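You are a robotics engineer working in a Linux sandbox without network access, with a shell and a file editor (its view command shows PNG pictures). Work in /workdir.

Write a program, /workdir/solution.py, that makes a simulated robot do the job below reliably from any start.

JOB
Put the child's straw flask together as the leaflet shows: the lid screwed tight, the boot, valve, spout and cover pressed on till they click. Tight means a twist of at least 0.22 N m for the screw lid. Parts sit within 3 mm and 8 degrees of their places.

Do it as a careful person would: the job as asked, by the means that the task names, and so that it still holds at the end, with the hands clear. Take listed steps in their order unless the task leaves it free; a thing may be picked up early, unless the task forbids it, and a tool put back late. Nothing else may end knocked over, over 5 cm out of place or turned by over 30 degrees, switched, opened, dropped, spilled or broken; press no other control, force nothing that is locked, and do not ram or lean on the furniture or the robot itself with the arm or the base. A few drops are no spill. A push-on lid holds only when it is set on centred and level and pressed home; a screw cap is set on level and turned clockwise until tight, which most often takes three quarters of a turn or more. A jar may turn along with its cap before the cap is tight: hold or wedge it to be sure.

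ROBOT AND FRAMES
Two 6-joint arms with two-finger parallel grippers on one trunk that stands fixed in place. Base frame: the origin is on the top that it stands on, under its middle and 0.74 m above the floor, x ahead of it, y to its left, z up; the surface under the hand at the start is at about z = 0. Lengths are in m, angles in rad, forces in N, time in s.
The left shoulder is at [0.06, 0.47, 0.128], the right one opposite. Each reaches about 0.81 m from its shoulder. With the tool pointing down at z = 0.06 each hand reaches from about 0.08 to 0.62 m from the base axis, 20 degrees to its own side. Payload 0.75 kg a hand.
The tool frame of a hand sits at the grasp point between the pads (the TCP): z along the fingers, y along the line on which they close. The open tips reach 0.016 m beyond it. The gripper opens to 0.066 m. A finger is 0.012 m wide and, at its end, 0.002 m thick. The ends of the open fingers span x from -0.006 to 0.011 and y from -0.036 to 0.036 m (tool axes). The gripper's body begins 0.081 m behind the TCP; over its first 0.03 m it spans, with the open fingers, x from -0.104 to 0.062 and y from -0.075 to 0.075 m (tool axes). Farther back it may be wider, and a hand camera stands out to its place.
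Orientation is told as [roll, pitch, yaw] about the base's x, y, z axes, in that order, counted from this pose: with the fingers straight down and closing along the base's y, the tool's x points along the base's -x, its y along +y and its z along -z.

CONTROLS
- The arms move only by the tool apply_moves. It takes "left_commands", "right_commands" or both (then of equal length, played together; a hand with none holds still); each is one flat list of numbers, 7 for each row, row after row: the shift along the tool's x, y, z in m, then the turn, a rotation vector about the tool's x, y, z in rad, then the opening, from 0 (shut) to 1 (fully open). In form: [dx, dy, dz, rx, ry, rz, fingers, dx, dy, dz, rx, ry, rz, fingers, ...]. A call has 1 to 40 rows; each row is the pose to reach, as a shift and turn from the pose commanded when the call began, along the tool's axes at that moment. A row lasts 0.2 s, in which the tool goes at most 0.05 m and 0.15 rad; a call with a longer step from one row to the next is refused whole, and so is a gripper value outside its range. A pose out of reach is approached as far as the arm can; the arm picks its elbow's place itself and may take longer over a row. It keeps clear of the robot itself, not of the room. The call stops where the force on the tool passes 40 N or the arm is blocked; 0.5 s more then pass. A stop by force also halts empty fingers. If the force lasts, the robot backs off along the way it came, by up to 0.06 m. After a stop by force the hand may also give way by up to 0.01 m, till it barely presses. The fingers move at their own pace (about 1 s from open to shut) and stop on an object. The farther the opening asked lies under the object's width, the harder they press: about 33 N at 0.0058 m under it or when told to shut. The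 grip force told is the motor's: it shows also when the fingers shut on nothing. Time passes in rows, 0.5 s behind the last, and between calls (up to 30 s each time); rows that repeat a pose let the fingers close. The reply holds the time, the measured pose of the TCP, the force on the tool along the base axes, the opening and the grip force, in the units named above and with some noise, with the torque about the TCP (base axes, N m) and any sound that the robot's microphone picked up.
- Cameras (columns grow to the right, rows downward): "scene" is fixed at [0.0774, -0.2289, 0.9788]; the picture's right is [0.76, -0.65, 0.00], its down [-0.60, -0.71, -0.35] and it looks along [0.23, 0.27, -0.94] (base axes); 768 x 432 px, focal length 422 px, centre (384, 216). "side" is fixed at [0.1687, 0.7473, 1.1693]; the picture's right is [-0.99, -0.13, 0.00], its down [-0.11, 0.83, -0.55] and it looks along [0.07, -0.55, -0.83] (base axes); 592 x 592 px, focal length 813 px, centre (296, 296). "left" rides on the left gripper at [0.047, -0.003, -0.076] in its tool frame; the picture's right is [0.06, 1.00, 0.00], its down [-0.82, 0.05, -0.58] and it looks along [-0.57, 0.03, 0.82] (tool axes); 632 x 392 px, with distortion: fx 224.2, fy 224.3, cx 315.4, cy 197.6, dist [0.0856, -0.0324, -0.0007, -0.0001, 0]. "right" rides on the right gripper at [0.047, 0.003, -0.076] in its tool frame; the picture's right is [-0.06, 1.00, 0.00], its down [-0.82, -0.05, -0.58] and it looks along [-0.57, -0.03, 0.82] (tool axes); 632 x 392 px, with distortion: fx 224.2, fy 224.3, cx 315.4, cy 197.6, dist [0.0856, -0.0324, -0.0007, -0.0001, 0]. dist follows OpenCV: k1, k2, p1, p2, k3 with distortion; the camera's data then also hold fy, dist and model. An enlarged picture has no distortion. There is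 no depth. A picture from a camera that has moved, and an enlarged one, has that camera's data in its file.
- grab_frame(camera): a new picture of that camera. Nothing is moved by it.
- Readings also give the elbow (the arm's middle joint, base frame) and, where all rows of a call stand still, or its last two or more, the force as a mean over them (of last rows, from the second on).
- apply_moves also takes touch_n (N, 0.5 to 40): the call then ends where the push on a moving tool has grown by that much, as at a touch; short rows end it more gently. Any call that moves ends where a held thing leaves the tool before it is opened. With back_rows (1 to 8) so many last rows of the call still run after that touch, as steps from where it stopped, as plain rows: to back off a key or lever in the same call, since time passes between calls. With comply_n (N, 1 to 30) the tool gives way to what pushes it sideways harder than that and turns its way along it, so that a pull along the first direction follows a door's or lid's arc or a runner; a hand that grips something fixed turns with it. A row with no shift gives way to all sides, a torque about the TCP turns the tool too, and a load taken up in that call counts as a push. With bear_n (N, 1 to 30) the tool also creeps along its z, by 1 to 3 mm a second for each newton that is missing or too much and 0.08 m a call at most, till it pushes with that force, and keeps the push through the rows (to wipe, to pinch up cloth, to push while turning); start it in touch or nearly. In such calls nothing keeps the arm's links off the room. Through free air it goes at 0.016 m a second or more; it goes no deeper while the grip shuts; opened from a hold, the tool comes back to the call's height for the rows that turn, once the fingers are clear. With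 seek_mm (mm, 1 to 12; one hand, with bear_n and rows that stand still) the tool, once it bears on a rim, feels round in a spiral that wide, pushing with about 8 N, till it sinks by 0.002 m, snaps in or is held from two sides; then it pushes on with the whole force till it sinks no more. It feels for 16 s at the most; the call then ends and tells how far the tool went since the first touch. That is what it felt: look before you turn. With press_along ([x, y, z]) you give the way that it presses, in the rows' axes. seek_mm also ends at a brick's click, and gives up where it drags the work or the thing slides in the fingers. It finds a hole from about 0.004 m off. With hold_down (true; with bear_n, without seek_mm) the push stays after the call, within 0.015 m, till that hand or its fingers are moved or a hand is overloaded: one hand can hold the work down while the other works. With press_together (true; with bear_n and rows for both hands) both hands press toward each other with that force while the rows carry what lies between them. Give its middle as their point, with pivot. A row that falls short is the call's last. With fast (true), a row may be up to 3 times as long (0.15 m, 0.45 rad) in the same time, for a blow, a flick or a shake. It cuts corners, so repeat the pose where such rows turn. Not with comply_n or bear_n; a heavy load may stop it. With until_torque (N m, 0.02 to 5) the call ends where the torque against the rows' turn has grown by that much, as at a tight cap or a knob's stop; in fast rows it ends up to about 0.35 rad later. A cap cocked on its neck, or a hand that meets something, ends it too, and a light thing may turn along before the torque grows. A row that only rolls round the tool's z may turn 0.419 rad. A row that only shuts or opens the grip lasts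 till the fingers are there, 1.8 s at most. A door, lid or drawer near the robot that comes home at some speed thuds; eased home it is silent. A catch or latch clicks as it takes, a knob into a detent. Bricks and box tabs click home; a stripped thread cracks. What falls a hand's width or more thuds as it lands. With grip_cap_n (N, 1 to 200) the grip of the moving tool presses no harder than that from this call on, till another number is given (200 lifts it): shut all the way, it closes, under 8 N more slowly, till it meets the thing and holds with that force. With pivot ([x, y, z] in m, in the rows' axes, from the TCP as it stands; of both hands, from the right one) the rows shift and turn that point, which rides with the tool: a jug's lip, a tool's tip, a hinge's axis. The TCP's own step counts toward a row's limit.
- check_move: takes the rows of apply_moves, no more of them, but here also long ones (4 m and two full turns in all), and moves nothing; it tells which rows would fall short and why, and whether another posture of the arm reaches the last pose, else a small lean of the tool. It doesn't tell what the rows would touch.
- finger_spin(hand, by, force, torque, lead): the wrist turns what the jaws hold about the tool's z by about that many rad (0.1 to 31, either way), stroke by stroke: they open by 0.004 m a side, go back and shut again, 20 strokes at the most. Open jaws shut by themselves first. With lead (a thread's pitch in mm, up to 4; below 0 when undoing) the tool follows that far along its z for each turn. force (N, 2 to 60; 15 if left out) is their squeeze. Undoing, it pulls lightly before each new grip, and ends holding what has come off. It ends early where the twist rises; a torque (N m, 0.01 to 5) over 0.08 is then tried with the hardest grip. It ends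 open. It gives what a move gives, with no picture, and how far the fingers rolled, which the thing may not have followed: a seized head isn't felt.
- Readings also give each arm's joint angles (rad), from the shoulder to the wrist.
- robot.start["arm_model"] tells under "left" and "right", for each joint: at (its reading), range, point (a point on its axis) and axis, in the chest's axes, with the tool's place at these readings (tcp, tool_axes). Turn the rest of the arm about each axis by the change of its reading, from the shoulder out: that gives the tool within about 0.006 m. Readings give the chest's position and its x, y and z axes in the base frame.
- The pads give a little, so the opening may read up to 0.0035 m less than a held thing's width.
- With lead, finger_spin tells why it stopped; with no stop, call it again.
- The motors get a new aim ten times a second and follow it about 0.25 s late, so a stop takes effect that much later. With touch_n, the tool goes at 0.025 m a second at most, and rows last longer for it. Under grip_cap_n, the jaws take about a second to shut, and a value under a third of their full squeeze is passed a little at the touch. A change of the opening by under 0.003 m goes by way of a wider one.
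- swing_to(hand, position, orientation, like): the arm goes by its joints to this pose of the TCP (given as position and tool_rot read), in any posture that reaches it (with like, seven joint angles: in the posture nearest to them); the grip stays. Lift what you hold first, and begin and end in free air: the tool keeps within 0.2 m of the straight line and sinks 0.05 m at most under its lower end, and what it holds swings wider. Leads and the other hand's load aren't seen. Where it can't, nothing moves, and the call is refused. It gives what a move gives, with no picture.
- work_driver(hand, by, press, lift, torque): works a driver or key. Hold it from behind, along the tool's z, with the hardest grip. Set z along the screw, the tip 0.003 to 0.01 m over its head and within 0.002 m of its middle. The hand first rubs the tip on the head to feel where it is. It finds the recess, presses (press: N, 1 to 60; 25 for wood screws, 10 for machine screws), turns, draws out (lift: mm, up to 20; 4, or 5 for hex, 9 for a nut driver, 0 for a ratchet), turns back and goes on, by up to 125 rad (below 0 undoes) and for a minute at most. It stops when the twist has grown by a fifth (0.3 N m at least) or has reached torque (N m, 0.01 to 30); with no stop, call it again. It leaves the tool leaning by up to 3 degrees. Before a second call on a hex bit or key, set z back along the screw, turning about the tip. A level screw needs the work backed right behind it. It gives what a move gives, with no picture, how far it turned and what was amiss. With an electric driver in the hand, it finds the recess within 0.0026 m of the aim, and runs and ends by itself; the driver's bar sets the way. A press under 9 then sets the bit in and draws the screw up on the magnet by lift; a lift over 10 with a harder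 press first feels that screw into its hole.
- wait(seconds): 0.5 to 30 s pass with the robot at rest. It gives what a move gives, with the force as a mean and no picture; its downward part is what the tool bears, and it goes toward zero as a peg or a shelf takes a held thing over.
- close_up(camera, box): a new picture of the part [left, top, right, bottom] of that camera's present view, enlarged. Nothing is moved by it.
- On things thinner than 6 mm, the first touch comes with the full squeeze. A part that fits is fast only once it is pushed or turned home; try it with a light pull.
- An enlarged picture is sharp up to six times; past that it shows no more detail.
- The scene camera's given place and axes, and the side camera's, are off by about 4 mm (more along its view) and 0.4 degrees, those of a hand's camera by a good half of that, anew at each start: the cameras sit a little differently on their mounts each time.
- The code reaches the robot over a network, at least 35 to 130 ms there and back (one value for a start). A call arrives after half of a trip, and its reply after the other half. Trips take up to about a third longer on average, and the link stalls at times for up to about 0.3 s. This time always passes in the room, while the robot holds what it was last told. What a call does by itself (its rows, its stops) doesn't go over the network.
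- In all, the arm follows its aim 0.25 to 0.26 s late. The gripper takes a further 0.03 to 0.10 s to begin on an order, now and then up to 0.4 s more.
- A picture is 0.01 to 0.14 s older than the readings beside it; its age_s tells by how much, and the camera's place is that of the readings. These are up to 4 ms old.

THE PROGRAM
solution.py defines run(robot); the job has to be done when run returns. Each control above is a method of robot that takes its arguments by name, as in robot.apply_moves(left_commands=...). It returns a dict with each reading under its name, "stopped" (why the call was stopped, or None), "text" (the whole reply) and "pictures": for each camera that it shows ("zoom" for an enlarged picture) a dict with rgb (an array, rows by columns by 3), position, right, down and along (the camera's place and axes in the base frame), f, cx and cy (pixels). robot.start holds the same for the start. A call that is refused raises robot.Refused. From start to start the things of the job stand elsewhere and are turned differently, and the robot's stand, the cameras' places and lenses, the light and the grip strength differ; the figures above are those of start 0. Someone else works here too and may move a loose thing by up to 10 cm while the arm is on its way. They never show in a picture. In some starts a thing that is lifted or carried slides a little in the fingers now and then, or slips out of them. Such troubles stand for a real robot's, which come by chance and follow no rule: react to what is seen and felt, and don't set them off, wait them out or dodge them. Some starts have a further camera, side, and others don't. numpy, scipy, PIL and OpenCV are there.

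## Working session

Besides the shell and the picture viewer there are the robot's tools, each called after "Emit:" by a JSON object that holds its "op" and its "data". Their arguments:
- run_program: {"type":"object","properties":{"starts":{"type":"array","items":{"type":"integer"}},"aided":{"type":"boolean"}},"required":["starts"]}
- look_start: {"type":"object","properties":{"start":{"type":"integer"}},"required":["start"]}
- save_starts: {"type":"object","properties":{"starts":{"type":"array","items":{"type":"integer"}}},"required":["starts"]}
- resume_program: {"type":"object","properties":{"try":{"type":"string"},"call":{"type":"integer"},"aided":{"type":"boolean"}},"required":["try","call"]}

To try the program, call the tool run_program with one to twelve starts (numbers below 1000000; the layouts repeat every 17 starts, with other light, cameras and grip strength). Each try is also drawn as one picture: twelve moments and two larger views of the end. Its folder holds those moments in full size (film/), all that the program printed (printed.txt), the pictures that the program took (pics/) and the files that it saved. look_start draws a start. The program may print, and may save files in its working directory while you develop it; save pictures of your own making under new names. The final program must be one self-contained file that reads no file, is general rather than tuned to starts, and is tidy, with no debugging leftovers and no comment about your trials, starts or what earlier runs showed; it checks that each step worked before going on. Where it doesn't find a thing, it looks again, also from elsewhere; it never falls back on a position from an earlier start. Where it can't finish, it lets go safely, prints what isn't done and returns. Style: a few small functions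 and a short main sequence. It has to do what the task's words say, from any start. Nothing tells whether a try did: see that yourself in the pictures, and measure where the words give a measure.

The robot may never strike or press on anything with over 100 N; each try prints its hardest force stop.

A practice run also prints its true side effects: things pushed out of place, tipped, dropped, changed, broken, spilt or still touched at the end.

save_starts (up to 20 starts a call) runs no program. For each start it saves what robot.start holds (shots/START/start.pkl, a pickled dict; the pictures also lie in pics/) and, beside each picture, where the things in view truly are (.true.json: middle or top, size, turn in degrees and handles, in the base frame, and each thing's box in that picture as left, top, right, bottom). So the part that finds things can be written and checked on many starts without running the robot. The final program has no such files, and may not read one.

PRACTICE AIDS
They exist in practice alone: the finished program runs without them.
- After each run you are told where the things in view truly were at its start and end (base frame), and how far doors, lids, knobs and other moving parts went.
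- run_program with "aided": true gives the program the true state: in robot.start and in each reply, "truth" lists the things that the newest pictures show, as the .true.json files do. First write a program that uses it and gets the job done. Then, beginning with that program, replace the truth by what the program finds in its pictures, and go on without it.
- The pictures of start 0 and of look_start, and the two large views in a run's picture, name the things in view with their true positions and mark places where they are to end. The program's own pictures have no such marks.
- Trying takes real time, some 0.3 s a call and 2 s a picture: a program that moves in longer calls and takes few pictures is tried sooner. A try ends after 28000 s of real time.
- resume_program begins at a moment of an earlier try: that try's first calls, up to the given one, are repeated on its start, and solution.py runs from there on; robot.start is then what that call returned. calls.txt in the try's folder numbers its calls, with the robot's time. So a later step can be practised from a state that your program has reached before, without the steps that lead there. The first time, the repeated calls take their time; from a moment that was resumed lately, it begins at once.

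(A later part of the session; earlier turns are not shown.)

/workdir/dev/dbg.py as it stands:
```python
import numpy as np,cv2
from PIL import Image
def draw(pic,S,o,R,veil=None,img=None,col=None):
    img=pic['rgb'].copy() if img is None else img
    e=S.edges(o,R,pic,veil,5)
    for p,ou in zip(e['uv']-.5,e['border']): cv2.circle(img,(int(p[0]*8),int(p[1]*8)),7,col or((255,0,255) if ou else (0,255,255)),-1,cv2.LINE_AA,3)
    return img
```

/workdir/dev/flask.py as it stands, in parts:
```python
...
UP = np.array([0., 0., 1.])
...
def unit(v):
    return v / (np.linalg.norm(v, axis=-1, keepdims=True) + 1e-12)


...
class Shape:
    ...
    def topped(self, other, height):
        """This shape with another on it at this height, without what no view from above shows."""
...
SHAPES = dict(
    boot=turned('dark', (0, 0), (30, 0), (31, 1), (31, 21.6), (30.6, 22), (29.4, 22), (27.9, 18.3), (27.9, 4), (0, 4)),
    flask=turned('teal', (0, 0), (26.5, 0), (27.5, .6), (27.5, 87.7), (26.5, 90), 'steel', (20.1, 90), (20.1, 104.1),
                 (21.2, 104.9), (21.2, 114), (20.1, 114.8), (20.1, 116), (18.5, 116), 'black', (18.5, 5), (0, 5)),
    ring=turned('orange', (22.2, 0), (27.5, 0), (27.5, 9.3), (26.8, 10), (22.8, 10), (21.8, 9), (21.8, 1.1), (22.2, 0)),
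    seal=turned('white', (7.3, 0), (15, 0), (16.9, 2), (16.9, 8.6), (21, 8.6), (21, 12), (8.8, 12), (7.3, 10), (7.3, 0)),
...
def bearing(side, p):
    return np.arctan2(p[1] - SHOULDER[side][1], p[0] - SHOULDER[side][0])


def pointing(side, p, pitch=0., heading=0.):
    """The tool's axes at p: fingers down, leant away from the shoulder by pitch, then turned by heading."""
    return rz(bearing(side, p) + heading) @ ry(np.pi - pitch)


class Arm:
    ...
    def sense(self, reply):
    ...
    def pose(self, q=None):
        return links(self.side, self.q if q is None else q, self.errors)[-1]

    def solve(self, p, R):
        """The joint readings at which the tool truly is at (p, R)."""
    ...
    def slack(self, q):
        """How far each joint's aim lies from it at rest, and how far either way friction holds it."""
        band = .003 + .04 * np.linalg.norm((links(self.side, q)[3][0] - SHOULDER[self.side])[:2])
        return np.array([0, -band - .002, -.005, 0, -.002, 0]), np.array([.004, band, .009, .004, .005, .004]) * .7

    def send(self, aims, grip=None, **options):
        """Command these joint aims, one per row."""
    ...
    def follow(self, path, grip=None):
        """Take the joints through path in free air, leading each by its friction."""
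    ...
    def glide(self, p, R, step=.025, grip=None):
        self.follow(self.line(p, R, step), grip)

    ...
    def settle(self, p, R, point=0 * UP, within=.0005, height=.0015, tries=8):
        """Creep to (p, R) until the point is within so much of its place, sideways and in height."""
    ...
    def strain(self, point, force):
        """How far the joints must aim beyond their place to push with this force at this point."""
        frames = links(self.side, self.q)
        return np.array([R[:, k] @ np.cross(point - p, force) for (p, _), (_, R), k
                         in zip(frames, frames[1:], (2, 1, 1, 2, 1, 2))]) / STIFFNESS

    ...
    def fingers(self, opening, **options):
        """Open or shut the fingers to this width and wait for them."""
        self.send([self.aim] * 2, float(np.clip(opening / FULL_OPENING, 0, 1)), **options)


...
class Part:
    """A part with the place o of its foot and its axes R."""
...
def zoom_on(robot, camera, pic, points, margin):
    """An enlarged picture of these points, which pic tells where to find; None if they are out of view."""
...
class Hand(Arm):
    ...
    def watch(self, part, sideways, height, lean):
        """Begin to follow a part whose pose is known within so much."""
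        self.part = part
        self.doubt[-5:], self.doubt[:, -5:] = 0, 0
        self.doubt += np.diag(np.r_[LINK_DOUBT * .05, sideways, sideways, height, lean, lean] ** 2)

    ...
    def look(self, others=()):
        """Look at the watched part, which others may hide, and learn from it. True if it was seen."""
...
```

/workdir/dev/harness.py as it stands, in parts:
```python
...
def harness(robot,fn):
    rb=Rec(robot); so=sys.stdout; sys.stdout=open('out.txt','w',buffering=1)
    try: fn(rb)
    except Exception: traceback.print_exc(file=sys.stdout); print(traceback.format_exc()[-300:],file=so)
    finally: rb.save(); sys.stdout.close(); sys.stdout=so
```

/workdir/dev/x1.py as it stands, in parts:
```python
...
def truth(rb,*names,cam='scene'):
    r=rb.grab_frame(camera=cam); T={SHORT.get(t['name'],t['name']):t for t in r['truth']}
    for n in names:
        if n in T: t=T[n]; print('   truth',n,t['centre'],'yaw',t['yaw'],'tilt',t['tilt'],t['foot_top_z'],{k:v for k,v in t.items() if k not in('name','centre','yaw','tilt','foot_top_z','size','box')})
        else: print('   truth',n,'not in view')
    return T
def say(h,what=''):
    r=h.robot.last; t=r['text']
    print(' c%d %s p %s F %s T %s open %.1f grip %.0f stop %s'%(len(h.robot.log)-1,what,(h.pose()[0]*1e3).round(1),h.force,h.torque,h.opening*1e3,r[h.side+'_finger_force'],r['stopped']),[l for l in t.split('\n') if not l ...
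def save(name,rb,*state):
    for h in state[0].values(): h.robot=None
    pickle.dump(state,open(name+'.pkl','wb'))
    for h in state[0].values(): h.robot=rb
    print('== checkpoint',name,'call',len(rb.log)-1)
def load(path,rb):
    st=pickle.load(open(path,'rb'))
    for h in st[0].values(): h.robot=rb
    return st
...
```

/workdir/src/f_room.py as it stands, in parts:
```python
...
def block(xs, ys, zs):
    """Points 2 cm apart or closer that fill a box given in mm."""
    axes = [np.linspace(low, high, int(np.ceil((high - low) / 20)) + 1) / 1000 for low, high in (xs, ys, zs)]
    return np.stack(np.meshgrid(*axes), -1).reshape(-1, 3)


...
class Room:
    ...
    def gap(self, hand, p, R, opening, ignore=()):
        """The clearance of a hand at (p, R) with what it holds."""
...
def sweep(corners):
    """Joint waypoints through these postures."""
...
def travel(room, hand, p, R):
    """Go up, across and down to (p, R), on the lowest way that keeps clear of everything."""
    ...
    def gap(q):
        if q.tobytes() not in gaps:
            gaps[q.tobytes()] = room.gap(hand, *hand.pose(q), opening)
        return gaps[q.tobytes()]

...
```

```bash
cd /workdir && cat dev/x1.py dev/tr.py dev/build.py dev/harness.py; cat solution.py
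```

```text
"""aided physics experiment helpers"""
import os,pickle,numpy as np
from flask import *
from prof import SHORT,true_base
from base import jac
TIP=np.array([.003,0,.0155])
HEIGHT=dict(boot=.006,flask=.06,ring=.003,seal=.006,lid=.008,straw=.114,spout=.005,valve=.003,cover=.022)
WIDTH=dict(boot=.062,flask=.055,ring=.055,seal=.042,lid=.056,straw=.014,spout=.021,valve=.012,cover=.056)
def truth(rb,*names,cam='scene'):
    r=rb.grab_frame(camera=cam); T={SHORT.get(t['name'],t['name']):t for t in r['truth']}
    for n in names:
        if n in T: t=T[n]; print('   truth',n,t['centre'],'yaw',t['yaw'],'tilt',t['tilt'],t['foot_top_z'],{k:v for k,v in t.items() if k not in('name','centre','yaw','tilt','foot_top_z','size','box')})
        else: print('   truth',n,'not in view')
    return T
def say(h,what=''):
    r=h.robot.last; t=r['text']
    print(' c%d %s p %s F %s T %s open %.1f grip %.0f stop %s'%(len(h.robot.log)-1,what,(h.pose()[0]*1e3).round(1),h.force,h.torque,h.opening*1e3,r[h.side+'_finger_force'],r['stopped']),[l for l in t.split('\n') if not l.startswith(('left_','right_','chest','clock','left joints','right joints','stop','head'))][:4])
def save(name,rb,*state):
    for h in state[0].values(): h.robot=None
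    pickle.dump(state,open(name+'.pkl','wb'))
    for h in state[0].values(): h.robot=rb
    print('== checkpoint',name,'call',len(rb.log)-1)
def load(path,rb):
    st=pickle.load(open(path,'rb'))
    for h in st[0].values(): h.robot=rb
    return st
def setup(rb):
    hands={s:Hand(rb,s) for s in('left','right')}; room=Room()
    L=pickle.load(open('/workdir/tmp/layouts.pkl','rb'))[int(os.getcwd().split('start')[-1])%17]
    for n,t in L.items():
        if n in SHORT: room.parts[SHORT[n]]=Part(SHORT[n],true_base(t)); room.parts[SHORT[n]].yaw=np.radians(t['yaw'])
        elif 'leaflet' in n: room.boards.append((np.array([[-np.cos(.6),0,np.sin(.6)]]),np.array([-(t['centre'][0]-.1)*np.cos(.6)])))
        elif 'holder' not in n: room.posts.append((*t['centre'][:2],max(t['size'][:2])/2,t['size'][2]))
    for h in hands.values(): park(room,h); print('seat',h.seat_camera(),h.mount*1e3)
    return hands,room
def park(room,h):
    p=np.array([.3,.47*(1 if h.side=='left' else -1),.3]); h.glide(p,pointing(h.side,p)) if h.part is None else travel(room,h,p,pointing(h.side,p))
def lookposes(part,p,R):
    top=part.o[2]+part.shape.height; back=unit(R[:,0]*[1,1,0])
    return [np.r_[p[:2],top+.016+up]+back*b for b,up in((.06,.07),(.02,.02))]
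def pick(room,h,part,pitch=0,headings=np.arange(-2.4,2.5,.2),cap=200):
    opening=min(.066,WIDTH[part.name]+.02); best=None
    for pitch in (pitch,pitch+.15,pitch+.3,pitch+.45):
      for a in headings:
        R=pointing(h.side,part.o,pitch,a); p=part.at(HEIGHT[part.name])-R@TIP
        way=[p]+lookposes(part,p,R)
        if not all(reaches(h.side,w,R) for w in way): continue
        gap=min(room.gap(h,w,R,opening,[part]) for w in way); sc=min(gap,.02)-abs(a)*.003-pitch*.04
        if best is None or sc>best[0]: best=sc,a,R,gap,pitch
    _,a,R,gap,h.pitch=best; print('pick',part.name,'heading %.1f pitch %.2f gap %.0f'%(a,h.pitch,gap*1e3))
    h.grip=opening/FULL_OPENING; h.watch(part,.006,.0005,.002)
    others=[q for q in room.parts.values() if q is not part and np.linalg.norm(q.o-part.o)<.15]
    travel(room,h,lookposes(part,part.at(HEIGHT[part.name])-R@TIP,R)[0],R); h.look(others)
    h.glide(lookposes(part,part.at(HEIGHT[part.name])-R@TIP,R)[1],R); h.look(others)
    p=part.at(HEIGHT[part.name])-R@TIP; top=part.o[2]+part.shape.height
    print('  settle',h.settle(np.r_[p[:2],top+.016+.006],R,TIP,.001,.003)); 
    h.glide(p+UP*.002,R,.01); print('  settle',h.settle(p,R,TIP,.001,.0012),h.miss(p,R,TIP)*1e3); say(h,'at grasp')
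    h.fingers(0,grip_cap_n=cap); say(h,'shut')
    h.take_hold(part,part.o,part.R[:,2]); h.hold[0][1]=0
    p,R=h.pose(); h.glide(p+UP*.03,R,.01); say(h,'lifted')
    print('  hold before',h.hold[0]*1e3,h.hold[1]*1e3); h.check_hold(); print('  hold after',h.hold[0]*1e3,h.hold[1]*1e3)
def aim_at(room,h,target,seat,clear,heading=0,others=(),local=0*UP):
    """hover the held part with its foot clear above the seat"""
    R=pointing(h.side,target.o,h.pitch,heading); back=unit(R[:,0]*[1,1,0]); h.watch(target,.004,.001,.003)
    for i,y in enumerate((.075,-.06)):
        p,R=h.tool_for(target.at(clear+.01)+back*(-.018+.06*h.pitch)+R[:,1]*y,UP,R)
        travel(room,h,p,R) if i==0 else h.glide(p,R)
        h.look(others)
    h.check_hold(); print('  hold',h.hold[0]*1e3,h.hold[1]*1e3)
    p,R=h.tool_for(target.at(clear)+local,target.R[:,2],R); h.glide(p+UP*.002,R,.015)
    print('  settle',h.settle(p,R,h.hold[0],.0006,.002),h.miss(p,R,h.hold[0])*1e3); say(h,'hover')
    return h.tool_for(target.at(seat)+local,target.R[:,2],R)
def release(h,opening=.066,up=.04):
    h.fingers(opening); say(h,'open'); h.held=None; p,R=h.pose(); h.glide(p+UP*up,R,.01)
import numpy as np,os,pickle,time
from PIL import Image
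from dbg import draw
N=[0]; SAVE=[True]; KEEP=[.75]
def trace(kind,*a):
    if kind in('look','hold'):
        hand,part,pic,veil,found,o,R,spread,ds,lean=a; N[0]+=1
        ch=np.r_[o-part.o,np.cross(part.R[:,2],R[:,2])[:2]]
        print('\n'*(trace.open)+' %s#%d c%d %s %s %.2f %s s%.0f d%.0f l%.0f'%(kind,N[0],len(hand.robot.log)-1,hand.side[0],part.name,found,(ch*1e3).round(1).tolist(),spread*1e3,ds*1e3,lean*1e3),end='' if kind=='look' and found>=.6 else '\n')
        if SAVE[0]:
            os.makedirs('v',exist_ok=True); Image.fromarray(draw(pic,part.shape,o,R,veil)).save('v/%03d.jpg'%N[0],quality=88)
            if found<KEEP[0]:
                for k in [k for k in pic if k not in('rgb','f','fy','cx','cy','dist','position','right','down','along')]: del pic[k]
                pickle.dump((pic,part.shape,part.o,part.R,spread,ds,lean,veil),open('v/%03d.pkl'%N[0],'wb'))
    elif kind=='chi': print(' chi %.1f'%a[0])
    elif kind=='travel': print(' travel',a[0].side[0],'need %.0f rise %d fall %d'%(a[1]*1e3,a[2],a[3]))
    else: print(' ',kind,*a)
trace.open=0
import glob,re,sys
s=''.join(open(f).read() for f in sorted(glob.glob('/workdir/src/[a-z]_*.py'))).rstrip()+'\n'
open('/workdir/dev/flask.py','w').write(s.replace("\nUP = ","\nfrom tr import trace\nUP = ",1))
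if 'final' in sys.argv: open('/workdir/solution.py','w').write(re.sub(r'(?m)^ *trace\(.*\n','',s))
"""dev harness: logs every call, sends prints to out.txt"""
import sys,pickle,traceback,numpy as np
from base import Rec
np.set_printoptions(precision=2,suppress=True,linewidth=200)
def harness(robot,fn):
    rb=Rec(robot); so=sys.stdout; sys.stdout=open('out.txt','w',buffering=1)
    try: fn(rb)
    except Exception: traceback.print_exc(file=sys.stdout); print(traceback.format_exc()[-300:],file=so)
    finally: rb.save(); sys.stdout.close(); sys.stdout=so
import sys,os; sys.path.insert(0,'/workdir/dev')
from harness import *
from x1 import *
def run(robot): harness(robot,main)
def main(rb):
    hands,room=setup(rb); h=hands['left']; out=[]
    p=np.array([.25,-.05,.42]); R=pointing('left',p,1.5); q=h.solve(p,R); print(q)
    h.follow(sweep([h.q,h.solve(np.array([.3,.3,.35]),pointing('left',[.3,.3],.6)),q])); print(h.q,rb.last['left_joint angles'])
    for spin,op in((0,.055),(1.57,.055),(-1.57,.055),(2.8,.066)):
        q2=q+np.r_[0,0,0,0,0,spin]; h.follow(sweep([h.q,q2]),op/.066); h.send([h.aim]*3)
        P=BODY_POINTS@h.read[1].T+h.read[0]; P=np.vstack([P,h.read[0]+h.read[1][:,2]*.02])
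        out.append((h.read,op,zoom_on(rb,'scene',rb.start['pictures']['scene'],P,10))); print(rb.last['left_joint angles'])
    p=np.array([.22,-.05,.15]); R=pointing('left',p,1.35); q=h.solve(p,R); print(q); h.follow(sweep([h.q,q])); print(h.q,rb.last['left_joint angles'],h.miss(p,R,0*UP)); h.settle(p,R)
    pickle.dump(out,open('hand.pkl','wb'))
```

```bash
cd /workdir && cat dev/base.py dev/dbg.py dev/prof.py mont.py; ls runs | tail -15; ls runs/019_start29; tail -30 runs/019_start29/out.txt; ls runs/020* runs/021*; cat runs/020*/out.txt | tail -40
```

```text
import numpy as np, pickle, time
from scipy.spatial.transform import Rotation as Rot
R0=np.diag([-1.,1,-1])
def rpy2R(r): return Rot.from_euler('xyz',r).as_matrix()@R0
def R2rpy(R): return Rot.from_matrix(R@R0).as_euler('xyz')
class Rec:
    """Logs every call and reply."""
    def __init__(s,robot):
        s.r=robot; s.log=[('start',{},s.slim(robot.start))]; s.last=robot.start; s.start=robot.start; s.Refused=robot.Refused
    def slim(s,r):
        d=dict(r); d['pictures']={c:{k:v for k,v in p.items() if k!='rgb'} for c,p in r.get('pictures',{}).items()}; return d
    def __getattr__(s,n):
        def f(**k):
            r=getattr(s.r,n)(**k); s.log.append((n,k,s.slim(r)))
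            if 'left_position' in r: s.last=r
            return r
        return f
    def save(s): pickle.dump(s.log,open('log.pkl','wb'))
def pose(r,h): return np.array(r[h+'_position']),rpy2R(r[h+'_tool_rot'])
def rz(a): c,s=np.cos(a),np.sin(a); return np.array([[c,-s,0],[s,c,0],[0,0,1.]])
def ry(a): c,s=np.cos(a),np.sin(a); return np.array([[c,0,s],[0,1.,0],[-s,0,c]])
SG={'left':np.array([-1,1,1,-1,1,-1.]),'right':np.ones(6)}
SH={'left':np.array([.06,.47,.128]),'right':np.array([.06,-.47,.128])}
L1,A1,L2,L3=np.hypot(.3,.06),np.arctan2(.06,.3),0.3,0.1997
def fk(h,q):
    B=rz(q[0]); el=SH[h]+B@ry(q[1]+A1)[:,2]*L1; F=B@ry(q[1]+q[2]); w=el+F[:,2]*L2
    R=F@rz(q[3])@ry(q[4])@rz(q[5]); return w+R[:,2]*L3,R
def wrap(a): return (a+np.pi)%(2*np.pi)-np.pi
def ik(h,p,R):
    w=p-R[:,2]*L3-SH[h]; q1=np.arctan2(w[1],w[0]); r=np.hypot(w[0],w[1]); D=np.hypot(r,w[2])
    c=(D*D-L1*L1-L2*L2)/(2*L1*L2)
    if abs(c)>1: return None
    b=np.arccos(c); a=np.arctan2(r,w[2])-np.arctan2(L2*np.sin(b),L1+L2*np.cos(b))
    M=(rz(q1)@ry(a+b)).T@R
    return np.array([q1,a-A1,b+A1,np.arctan2(M[1,2],M[0,2]),np.arccos(np.clip(M[2,2],-1,1)),np.arctan2(M[2,1],-M[2,0])])
def joints(r,h): return np.delete(np.array(r[h+'_joint angles']),2)*SG[h]
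def tool(az,pitch=0.,spin=0.): return rz(az)@ry(np.pi-pitch)@rz(spin)
def azim(h,p): return np.arctan2(p[1]-SH[h][1],p[0]-SH[h][0])
class Arm:
    def __init__(s,rb,h): s.rb=rb; s.h=h; s.p,s.R=pose(rb.last,h); s.g=1.
    def swing(s,p,R):
        r=s.rb.swing_to(hand=s.h,position=[float(x) for x in p],orientation=[float(x) for x in R2rpy(R)]); s.p,s.R=np.array(p,float),R; return r
    def rows(s,poses,g=None,**k):
        if g is not None: s.g=g
        out=[]
        for p,R in poses: out+=[*(s.R.T@(p-s.p)),*Rot.from_matrix(s.R.T@R).as_rotvec(),s.g]
        r=s.rb.apply_moves(**{s.h+'_commands':[float(x) for x in out]},**k); s.p,s.R=poses[-1]
        if r['stopped']: print('STOP',r['stopped'])
        return r
    def line(s,p,R=None,step=0.04,hold=0,g=None,**k):
        R=s.R if R is None else R; p=np.array(p,float); v=Rot.from_matrix(s.R.T@R).as_rotvec()
        n=int(max(1,np.ceil(np.linalg.norm(p-s.p)/step),np.ceil(np.linalg.norm(v)/0.14)))
        return s.rows([(s.p+(p-s.p)*t,s.R@Rot.from_rotvec(v*t).as_matrix()) for t in list(np.arange(1,n+1)/n)+[1]*hold],g,**k)
def proj(pic,P):
    d=np.asarray(P,float)-pic['position']; z=d@pic['along']
    return np.stack([pic['cx']+pic['f']*(d@pic['right'])/z,pic['cy']+pic['f']*(d@pic['down'])/z],-1)
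def jac(h,q):
    B=rz(q[0]); el=SH[h]+B@ry(q[1]+A1)[:,2]*L1; F=B@ry(q[1]+q[2]); w=el+F[:,2]*L2; G=F@rz(q[3]); R=G@ry(q[4]); p=w+R[:,2]*L3
    ax=np.array([[0,0,1.],B[:,1],B[:,1],F[:,2],G[:,1],R[:,2]]); o=np.array([SH[h],SH[h],el,w,w,w])
    return np.vstack([np.cross(ax,p-o).T,ax.T])
def fused(r,h):
    q=joints(r,h); p,R=pose(r,h); p2,R2=fk(h,q); J=jac(h,q)
    w=np.r_[[1/.0001]*3,[1/.0006]*3]; A=np.vstack([J*w[:,None],np.eye(6)/.0006])
    b=np.r_[w*np.r_[p-p2,Rot.from_matrix(R@R2.T).as_rotvec()],np.zeros(6)]
    return q+np.linalg.lstsq(A,b,rcond=None)[0]
import numpy as np,cv2
from PIL import Image
def draw(pic,S,o,R,veil=None,img=None,col=None):
    img=pic['rgb'].copy() if img is None else img
    e=S.edges(o,R,pic,veil,5)
    for p,ou in zip(e['uv']-.5,e['border']): cv2.circle(img,(int(p[0]*8),int(p[1]*8)),7,col or((255,0,255) if ou else (0,255,255)),-1,cv2.LINE_AA,3)
    return img
import numpy as np
PR=dict(
boot=[(0,0),(31,0),(31,21.3),(30.3,22),(29.5,22),(28,19),(28,3),(0,3)],
flask=[(0,0),(26.5,0),(27.5,1),(27.5,89),(26.5,90),(20,90),(20,102),(20.8,103),(20.8,114.5),(19.8,116),(18,116),(18,5),(0,5)],
ring=[(23.5,0),(27.5,0),(27.5,9.3),(26.8,10),(22,10),(22,2),(23.5,0)],
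seal=[(6.5,0),(15,0),(17.5,5),(17.5,8),(21,8),(21,11.3),(20.3,12),(8.5,12),(6.5,8),(6.5,0)],
lid=[(0,0),(28,0),(28,22.3),(27.3,23),(24.5,23),(24.5,29),(23.5,31),(7,31),(7,37),(6.3,38),(5.3,38),(4.3,36),(4.3,20),(0,20)],
straw=[(0,0),(2.5,0),(3.5,2),(3.5,122),(7,122),(7,129),(6,130),(2.3,130),(2.3,100),(0,100)],
spout=[(0,0),(10.5,0),(10.5,16),(5.5,20),(5,31),(3.8,33),(2,33),(2,20),(0,20)],
valve=[(0,0),(6,0),(6,11),(5,12),(0,12)],
cover=[(0,0),(28,0),(28,42),(26,46),(0,46)])
PR={k:np.array(v,float)/1e3 for k,v in PR.items()}
COL=dict(boot='dark',flask='teal',ring='orange',seal='white',lid='yellow',straw='green',spout='blue',valve='red',cover='orange')
SHORT={'rubber flask boot':'boot','carrying ring':'ring','mouth seal':'seal','drinking straw':'straw','small steel flask':'flask','screw lid':'lid','air valve':'valve','drinking spout':'spout','spout cover':'cover'}
def true_base(t):
    o=np.array(t['centre'],float); o[2]=t['foot_top_z'][0]
    if t['name']=='carrying ring': y=np.radians(t['yaw']); o[:2]-=0.017*np.array([np.cos(y),np.sin(y)])
    return o
import sys
from PIL import Image, ImageDraw
def mont(out, files, cols=2, scale=1.0, label=True):
    ims=[Image.open(f).convert('RGB') if isinstance(f,str) else f for f in files]
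    ims=[im.resize((int(im.width*scale),int(im.height*scale)),Image.LANCZOS) for im in ims]
    w=max(i.width for i in ims);h=max(i.height for i in ims)
    rows=(len(ims)+cols-1)//cols
    W=Image.new('RGB',(w*cols,h*rows))
    d=ImageDraw.Draw(W)
    for i,im in enumerate(ims):
        W.paste(im,((i%cols)*w,(i//cols)*h))
        if label and isinstance(files[i],str): d.text(((i%cols)*w+3,(i//cols)*h+3),files[i].split('/')[-1],fill=(255,0,255))
    W.save(out)
if __name__=='__main__':
    mont(sys.argv[1],sys.argv[4:],int(sys.argv[2]),float(sys.argv[3]))
012_start8
013_start4
013_start6
013_start8
014_start12
014_start6
015_start12
015_start23
016_start7
017_start29
018_start29
019_start29
020_start29
021_start29
022_start10
calls.txt
film
film.png
log.pkl
out.txt
pics
printed.txt
regrip.pkl
solution.py
 c16 turn q6 -1.709 lag 0.008 p [ 272.6 -235.7  128.9] F [ 2.6  2.6 14.5] T [0.02 0.   0.07] open 54.8 grip 21 stop None []
   truth flask [0.274, -0.233, 0.062] yaw 103.0 tilt 0 [0.004, 0.12] {}
   truth lid [0.274, -0.233, 0.128] yaw 32.0 tilt 0 [0.109, 0.146] {}
 c18 turn q6 -1.214 lag 0.005 p [ 272.1 -236.2  128.5] F [ 3.3  3.1 16.4] T [-0.06  0.13  0.03] open 54.8 grip 20 stop None []
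   truth flask [0.274, -0.233, 0.062] yaw 102.0 tilt 0 [0.004, 0.12] {}
   truth lid [0.274, -0.233, 0.127] yaw 4.0 tilt 0 [0.109, 0.146] {}
 c20 turn q6 -0.723 lag 0.009 p [ 271.5 -236.3  128.2] F [ 2.5  3.3 17.2] T [-0.04  0.06  0.1 ] open 54.8 grip 20 stop None []
   truth flask [0.274, -0.233, 0.062] yaw 102.0 tilt 0 [0.004, 0.12] {}
   truth lid [0.274, -0.233, 0.127] yaw -24.0 tilt 0 [0.108, 0.146] {}
 c22 turn q6 -0.227 lag 0.005 p [ 271.1 -236.5  128. ] F [ 2.   3.  17.1] T [-0.02 -0.07  0.02] open 54.8 grip 20 stop None []
   truth flask [0.274, -0.234, 0.062] yaw 101.0 tilt 0 [0.004, 0.12] {}
   truth lid [0.274, -0.234, 0.127] yaw -53.0 tilt 0 [0.108, 0.146] {}
 c24 turn q6 0.263 lag 0.010 p [ 270.6 -236.7  127.9] F [ 3.6  3.9 16.8] T [-0.16  0.04  0.05] open 54.8 grip 20 stop None []
   truth flask [0.274, -0.234, 0.062] yaw 101.0 tilt 0 [0.004, 0.12] {}
   truth lid [0.274, -0.234, 0.127] yaw -81.0 tilt 0 [0.108, 0.146] {}
 c26 turn q6 0.754 lag 0.009 p [ 269.7 -236.5  127.5] F [ 1.7  1.  12.1] T [ 0.1  -0.11  0.05] open 54.8 grip 20 stop None []
   truth flask [0.274, -0.235, 0.062] yaw 100.0 tilt 0 [0.004, 0.12] {}
   truth lid [0.274, -0.235, 0.126] yaw -109.0 tilt 0 [0.108, 0.145] {}
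 c28 turn q6 1.251 lag 0.004 p [ 269.3 -236.6  127.4] F [ 3.2  3.4 16. ] T [-0.11  0.09  0.08] open 54.8 grip 20 stop None []
   truth flask [0.273, -0.235, 0.062] yaw 100.0 tilt 0 [0.004, 0.12] {}
   truth lid [0.273, -0.236, 0.126] yaw -137.0 tilt 0 [0.107, 0.145] {}
 c30 turn q6 1.742 lag 0.009 p [ 269.4 -236.7  127.1] F [ 3.3  3.4 16.7] T [-0.15  0.09  0.07] open 54.8 grip 20 stop None []
   truth flask [0.273, -0.236, 0.062] yaw 99.0 tilt 0 [0.004, 0.12] {}
   truth lid [0.273, -0.236, 0.126] yaw -165.0 tilt 0 [0.107, 0.145] {}
 c32 turn q6 2.232 lag 0.010 p [ 269.4 -237.   126.9] F [ 2.5  4.3 14.7] T [ 0.05 -0.07  0.06] open 54.8 grip 21 stop None []
   truth flask [0.272, -0.237, 0.062] yaw 99.0 tilt 0 [0.004, 0.12] {}
   truth lid [0.272, -0.237, 0.126] yaw 166.0 tilt 0 [0.107, 0.145] {}
 c34 turn q6 2.728 lag 0.005 p [ 269.2 -238.   126.5] F [ 2.9  3.4 14.2] T [0.02 0.01 0.04] open 54.8 grip 20 stop None []
   truth flask [0.272, -0.238, 0.062] yaw 98.0 tilt 0 [0.004, 0.12] {}
   truth lid [0.271, -0.238, 0.126] yaw 138.0 tilt 0 [0.107, 0.145] {}
runs/020_start29:
calls.txt
film
film.png
log.pkl
out.txt
pics
printed.txt
solution.py

runs/021_start29:
calls.txt
film
film.png
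log.pkl
out.txt
pics
printed.txt
regrip.pkl
solution.py
  miss [-1.3  3.5 -5.8] [ 5. 24. -5. 11. -1. -9.] [  2.  13.   1.  14.  -5. -12.]
  miss [-2.6  2.3 -5. ] [ 6. 20. -4. 10.  6. 12.] [  9.  32. -10.  17.   1.   5.]
  miss [-3.8  0.6 -3.9] [ 5. 10.  4.  9.  5. 13.] [12. 36. -7. 16.  8. 18.]
  miss [-3.   0.1 -3.6] [2. 8. 4. 9. 3. 6.] [ 9. 34. 10. 16. 11. 13.]
Traceback (most recent call last):
  File "/workdir/dev/harness.py", line 7, in harness
    try: fn(rb)
         ~~^^^^
  File "solution.py", line 9, in main
    h.follow(sweep([h.q,q])); h.settle(p,R); h.fingers(0); say(h,'shut'); truth(rb,'flask','lid')
                              ~~~~~~~~^^^^^
  File "/workdir/dev/flask.py", line 492, in settle
    self.glide(p, R, .01)
    ~~~~~~~~~~^^^^^^^^^^^
  File "/workdir/dev/flask.py", line 478, in glide
    self.follow(self.line(p, R, step), grip)
    ~~~~~~~~~~~^^^^^^^^^^^^^^^^^^^^^^^^^^^^^
  File "/workdir/dev/flask.py", line 468, in follow
    raise Trouble(f'the {self.side} arm was stopped: {self.stopped}')
flask.Trouble: the right arm was stopped: stopped in row 1 (right hand): the force on the tool passed its limit at 40 N (the readings are from after the stop); the commanded pose is now the measured one
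```

View /workdir/start0/pics/000_scene.png

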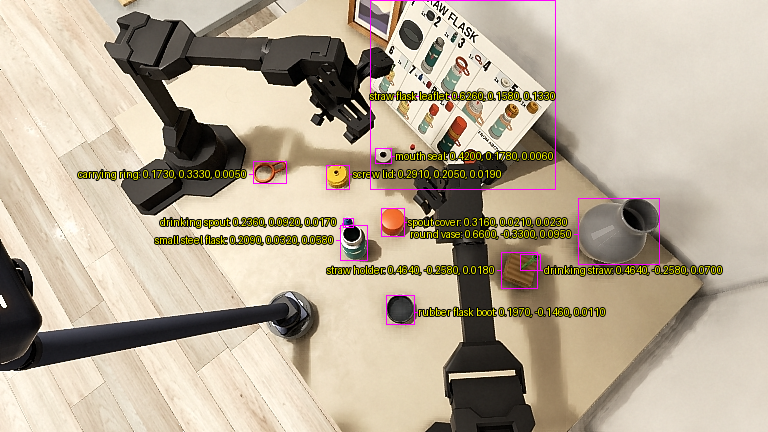

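```bash
cd /workdir && cat runs/021_start29/solution.py; cat runs/021_start29/out.txt | cut -c1-170 | tail -60; cat runs/019_start29/solution.py; python3 - <<'E'
import pickle
L=pickle.load(open('tmp/layouts.pkl','rb'))
for k,t in L[12].items(): print(k,t['centre'],t['size'],t['yaw'])
E
```

```text
import sys,os; sys.path.insert(0,'/workdir/dev')
from harness import *
from x1 import *
def run(robot): harness(robot,main)
def main(rb):
    hands,room=load('/workdir/runs/019_start29/regrip.pkl',rb); P=room.parts; h=hands['right']; S=P['boot']
    h.sense(rb.start); h.aim=h.q+h.slack(h.q)[0]+h.strain(h.pose()[0],-UP*17); h.send([h.q+h.slack(h.q)[0]]*2); say(h,'relax')
    h.fingers(.066); p,R=h.pose(); p=p+UP*.003; h.glide(p+UP*.015,R); R=pointing('right',p,0,2.7); q=h.solve(p+UP*.015,R)
    h.follow(sweep([h.q,q])); h.settle(p+UP*.01,R); h.settle(p,R); h.fingers(0); say(h,'shut'); truth(rb,'flask','lid')
    save('regrip',rb,hands,room)
    h.aim=h.q+h.slack(h.q)[0]
    for k in range(11):
        rest=h.q+h.slack(h.q)[0]; strain=h.strain(h.pose()[0],-UP*20)
        h.send([rest+strain*s for s in (.5,.9,1)][k>0:]+[rest+strain+np.r_[0,0,0,0,0,.1*i] for i in (1,2,3,4,5,5)],until_torque=.35); say(h,'turn q6 %.3f lag %.3f'%(h.q[5],h.aim[5]-h.q[5])); truth(rb,'flask','lid')
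        if h.stopped: print(rb.last['text']); break
 c1 relax p [ 269.4 -237.9  126.7] F [-0.6  0.7  2.9] T [-0.01  0.2  -0.03] open 54.8 grip 19 stop None []
  miss [-2.8 -2.6 -9.8] [  2.   9.  24.  -1. -15.  -9.] [ -1.  -9.   3.   1.  -1. -12.]
  miss [-1.7 -2.  -4. ] [-4.  4.  9.  6. -0.  0.] [-1. 15. 16.  3. -4. -7.]
  miss [-0.2 -0.   0. ] [-1.  1. -1.  3.  3.  1.] [-4. 16. 14.  6. -1. -4.]
  miss [ -0.2  -0.  -10. ] [ -1.  12.  22.   3. -32.   0.] [-4. 16. 14.  6. -1. -4.]
  miss [-0.2  0.1 -0.4] [ 2. -0.  2. -2. -2.  2.] [-2. 16. 16.  4. -6. -0.]
 c9 shut p [ 270.4 -237.8  129.8] F [ 0.6 -0.3  8.5] T [0.   0.17 0.02] open 55.2 grip 20 stop None []
   truth flask [0.272, -0.237, 0.062] yaw 98.0 tilt 0 [0.004, 0.12] {}
   truth lid [0.272, -0.237, 0.126] yaw 138.0 tilt 0 [0.107, 0.145] {}
== checkpoint regrip call 10
 c11 turn q6 -2.201 lag 0.007 p [ 268.3 -240.   125.2] F [ 2.8  1.8 17.5] T [0.1  0.11 0.07] open 55.0 grip 20 stop None []
   truth flask [0.271, -0.238, 0.062] yaw 97.0 tilt 1 [0.004, 0.12] {}
   truth lid [0.27, -0.239, 0.125] yaw 110.0 tilt 1 [0.106, 0.145] {}
 c13 turn q6 -1.704 lag 0.003 p [ 266.5 -241.4  120.2] F [ 2.9  4.7 16.8] T [-0.04  0.02  0.07] open 55.0 grip 20 stop None []
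   truth flask [0.27, -0.24, 0.062] yaw 96.0 tilt 1 [0.003, 0.121] {}
   truth lid [0.269, -0.24, 0.125] yaw 82.0 tilt 1 [0.106, 0.145] {}
 c15 turn q6 -1.223 lag 0.019 p [ 266.6 -242.5  118.1] F [ 3.1  2.3 25.2] T [ 0.25 -0.31  0.22] open 55.0 grip 20 stop None []
   truth flask [0.269, -0.242, 0.062] yaw 84.0 tilt 0 [0.004, 0.12] {}
   truth lid [0.269, -0.242, 0.125] yaw 55.0 tilt 0 [0.106, 0.144] {}
 c17 turn q6 -0.747 lag 0.024 p [ 267.2 -242.2  117.7] F [ 4.9  6.9 27.7] T [-0.06 -0.67  0.21] open 54.8 grip 19 stop None []
   truth flask [0.269, -0.242, 0.062] yaw 74.0 tilt 1 [0.004, 0.12] {}
   truth lid [0.27, -0.242, 0.125] yaw 30.0 tilt 1 [0.106, 0.144] {}
 c19 turn q6 -0.266 lag 0.019 p [ 268.2 -242.4  117.3] F [ 4.6  5.4 31.9] T [-0.37 -0.57  0.2 ] open 54.8 grip 20 stop None []
   truth flask [0.27, -0.242, 0.062] yaw 64.0 tilt 1 [0.003, 0.12] {}
   truth lid [0.27, -0.243, 0.125] yaw 3.0 tilt 1 [0.106, 0.144] {}
 c21 turn q6 0.212 lag 0.022 p [ 272.6 -244.9  117.3] F [ 9.5  4.7 35.8] T [-0.6  -0.45  0.2 ] open 54.8 grip 19 stop None []
   truth flask [0.273, -0.244, 0.062] yaw 44.0 tilt 1 [0.003, 0.121] {}
   truth lid [0.273, -0.245, 0.125] yaw -22.0 tilt 1 [0.106, 0.144] {}
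 c23 turn q6 0.689 lag 0.024 p [ 277.6 -250.   117.2] F [ 8.8  1.3 34.8] T [-0.95 -0.11  0.31] open 54.6 grip 19 stop None []
   truth flask [0.278, -0.248, 0.062] yaw 21.0 tilt 1 [0.003, 0.121] {}
   truth lid [0.278, -0.249, 0.125] yaw -49.0 tilt 1 [0.105, 0.144] {}
 c25 turn q6 1.080 lag 0.000 p [ 281.9 -257.1  118.3] F [1.4 0.5 7.3] T [-0.32  0.22  0.  ] open 54.6 grip 19 stop stopped in row 8 (right hand): the force on the tool pa
   truth flask [0.283, -0.254, 0.063] yaw -1.0 tilt 1 [0.004, 0.122] {}
   truth lid [0.282, -0.255, 0.125] yaw -72.0 tilt 1 [0.106, 0.145] {}
clock: 290.2
left_position: [0.2946, 0.47, 0.3077]
left_tool_rot: [0.003, -0.024, 0.002]
left_force: [0.0, 0.1, 0.4]
left_wrist_torque: [0.01, -0.01, 0.02]
left_opening: 0.066
left_finger_force: 0.0
left_joint angles: [0.003, -0.393, 0.0, 1.695, -0.003, 1.813, 0.003]
left_elbow: [-0.0001, 0.4701, 0.4279]
right_position: [0.2797, -0.2476, 0.1188]
right_tool_rot: [0.054, -0.046, -0.274]
right_force: [1.4, 0.5, 7.3]
right_wrist_torque: [-0.32, 0.22, 0.0]
right_opening: 0.0546
right_finger_force: 19.0
right_joint angles: [0.799, -0.124, 0.0, 2.089, -0.014, 1.108, 1.077]
right_elbow: [0.0749, -0.4538, 0.4329]
right joints allow a turn about the tool's z of: [1.92, -4.014]
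chest position: [0.0003, 0.0, 0.1278]
chest axes: [[1.0, 0.0, 0.0001], [0.0, 1.0, -0.0001], [-0.0001, 0.0001, 1.0]]
stops so far: 1, the hardest at 40 N
stopped in row 8 (right hand): the force on the tool passed its limit at 40 N (the readings are from after the stop); the commanded pose is now the measured one
import sys,os; sys.path.insert(0,'/workdir/dev')
from harness import *
from x1 import *
def run(robot): harness(robot,main)
def main(rb):
    hands,room=load('/workdir/runs/018_start29/regrip.pkl',rb); P=room.parts; h=hands['right']; S=P['boot']
    h.sense(rb.start); h.aim=h.q+h.slack(h.q)[0]
    h.fingers(.066); p,R=h.pose(); R=pointing('right',p,0,2.7); q=h.solve(p,R)
    h.follow(sweep([h.q,q])); h.settle(p,R); h.fingers(0); say(h,'shut'); truth(rb,'flask','lid')
    save('regrip',rb,hands,room)
    h.aim=h.q+h.slack(h.q)[0]
    for k in range(11):
        rest=h.q+h.slack(h.q)[0]; strain=h.strain(h.pose()[0],-UP*20)
        h.send([rest+strain*s for s in (.5,.9,1)][k>0:]+[rest+strain+np.r_[0,0,0,0,0,.1*i] for i in (1,2,3,4,5,5)],until_torque=.35); say(h,'turn q6 %.3f lag %.3f'%(h.q[5],h.aim[5]-h.q[5])); truth(rb,'flask','lid')
        if h.stopped: print(rb.last['text']); break
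rubber flask boot [0.277, -0.233, 0.011] [0.062, 0.062, 0.022] -127.0
carrying ring [0.331, 0.066, 0.005] [0.089, 0.055, 0.01] 70.0
mouth seal [0.228, 0.122, 0.006] [0.042, 0.042, 0.012] -119.0
drinking straw [0.391, -0.336, 0.07] [0.014, 0.014, 0.13] 86.0
small steel flask [0.363, -0.071, 0.058] [0.055, 0.055, 0.116] 117.0
screw lid [0.139, -0.341, 0.019] [0.056, 0.056, 0.038] -71.0
air valve [0.293, -0.13, 0.006] [0.012, 0.012, 0.012] -54.0
drinking spout [0.111, -0.016, 0.017] [0.021, 0.021, 0.033] 60.0
spout cover [0.235, -0.008, 0.023] [0.056, 0.056, 0.046] -151.0
straw flask leaflet [0.559, -0.018, 0.133] [0.42, 0.193, 0.265] -84.0
straw holder [0.391, -0.336, 0.018] [0.06, 0.06, 0.036] -88.0
round vase [0.61, -0.43, 0.095] [0.138, 0.136, 0.19] -70.0
```

```bash
cd /workdir && python3 - <<'E'
s=open('src/f_room.py').read()
a=s.index('BODY_POINTS'); b=s.index('POLE =')
s=s[:a]+'''BODY_POINTS = np.vstack([block((-32, 32), (-75, 75), (-105, -81)), block((35, 62), (-14, 14), (-90, -66)),
                         block((-108, -45), (-30, 30), (-130, -81)), block((-40, 40), (-40, 40), (-220, -125))])
'''+s[b:]
open('src/f_room.py','w').write(s)
E
python3 dev/build.py
cat > solution.py <<'E'
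import sys,os; sys.path.insert(0,'/workdir/dev')
from harness import *
from x1 import *
def run(robot): harness(robot,main)
def main(rb):
    hands,room=load('/workdir/runs/019_start29/regrip.pkl',rb); P=room.parts; h=hands['right']; g=hands['left']; S=P['boot']
    h.sense(rb.start); g.sense(rb.start); h.aim=h.q+h.slack(h.q)[0]+h.strain(h.pose()[0],-UP*17); h.send([h.q+h.slack(h.q)[0]]*2); say(h,'relax')
    h.fingers(.066); p,R=h.pose(); p=p+UP*.006; h.glide(p+UP*.015,R)
    face=bearing('left',p)+np.pi-bearing('right',p); print('face',face)
    R=pointing('right',p,0,face+.9); q=h.solve(p+UP*.015,R)
    h.follow(sweep([h.q,q])); h.settle(p+UP*.01,R); h.settle(p,R); h.fingers(0); say(h,'shut'); truth(rb,'flask','lid','ring')
    for n in('boot','flask','ring','seal','lid'): P.pop(n,None)
    st=Part('boot',np.r_[h.pose()[0][:2],0]); st.shape=SHAPES['boot'].topped(SHAPES['flask'],.004).topped(SHAPES['ring'],.094).topped(SHAPES['lid'],.107); st.name='stack'; P['stack']=st
    R=pointing('left',st.o,1.5); way=unit(R[:,2]*[1,1,0]); g.watch(st,.004,.001,.003); g.grip=1
    at=lambda back,z: st.at(z)-way*back
    travel(room,g,at(.13,.13),R); print(g.look()); g.glide(at(.07,.09),R); print(g.look())
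    g.settle(at(.05,.072),R,within=.0015,height=.002); print(g.look()); print('gap',room.gap(g,at(.008,.07),R,.066,[st]))
    g.settle(at(.035,.07),R,within=.0015,height=.002)
    g.settle(at(.008,.07),R,within=.001,height=.002,tries=3); say(g,'at flask'); say(h,'right'); truth(rb,'flask','lid')
    g.fingers(0); say(g,'shut'); say(h,'right'); truth(rb,'flask','lid')
    zoom_on(rb,'scene',rb.start['pictures'].get('scene') or rb.grab_frame(camera='scene')['pictures']['scene'],np.array([st.o,st.o+UP*.25]),40)
    save('held',rb,hands,room)
    rest=h.q+h.slack(h.q)[0]; strain=h.strain(h.pose()[0],-UP*5); a=0
    for k in range(14):
        h.send([rest+strain+np.r_[0,0,0,0,0,a+.03*i] for i in (1,2,3,4,4,4)]); a+=.12; say(h,'turn q6 %.3f lag %.3f'%(h.q[5],h.aim[5]-h.q[5])); print('    left F',rb.last['left_force'],rb.last['left_wrist_torque'],rb.last.get('heard')); truth(rb,'flask','lid')
        if h.stopped: print(rb.last['text']); break
E
```

```text
(no output)
```

Emit:
{"op": "resume_program", "data": {"try": "runs/019_start29", "call": 173, "aided": true}}

```text
start 29: the program ran to its end; ended at 330 s after 63 calls; force stops 0; side effects: kid flask is still touched; kid lid is still touched; picture: runs/023_start29/film.png
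truly, at the start (base frame, m): rubber flask boot middle [0.277, -0.233, 0.011], turned -127.0 degrees; carrying ring middle [0.331, 0.066, 0.005], turned 70.0 degrees; mouth seal middle [0.228, 0.122, 0.006], turned -119.0 degrees; drinking straw middle [0.391, -0.336, 0.07], turned 86.0 degrees; small steel flask middle [0.363, -0.071, 0.058], turned 117.0 degrees; screw lid middle [0.139, -0.341, 0.019], turned -71.0 degrees; air valve middle [0.293, -0.13, 0.006], turned -54.0 degrees; drinking spout middle [0.111, -0.016, 0.017], turned 60.0 degrees; spout cover middle [0.235, -0.008, 0.023], turned -151.0 degrees; straw holder middle [0.391, -0.336, 0.018], turned -88.0 degrees; straw flask leaflet middle [0.559, -0.018, 0.133], turned -84.0 degrees; round vase middle [0.61, -0.43, 0.095], turned -70.0 degrees
truly, at the end (base frame, m): rubber flask boot middle [0.272, -0.239, 0.011], turned -140.0 degrees; carrying ring middle [0.287, -0.228, 0.099], turned 36.0 degrees; drinking straw middle [0.391, -0.336, 0.07], turned 86.0 degrees; small steel flask middle [0.273, -0.238, 0.062], turned 98.0 degrees; screw lid middle [0.274, -0.238, 0.125], turned 42.0 degrees; air valve middle [0.293, -0.13, 0.006], turned -54.0 degrees; drinking spout middle [0.111, -0.016, 0.017], turned 60.0 degrees; spout cover middle [0.235, -0.008, 0.023], turned -151.0 degrees; straw holder middle [0.391, -0.336, 0.018], turned -88.0 degrees; straw flask leaflet middle [0.559, -0.018, 0.133], turned -84.0 degrees; round vase middle [0.61, -0.43, 0.095], turned -70.0 degrees
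```

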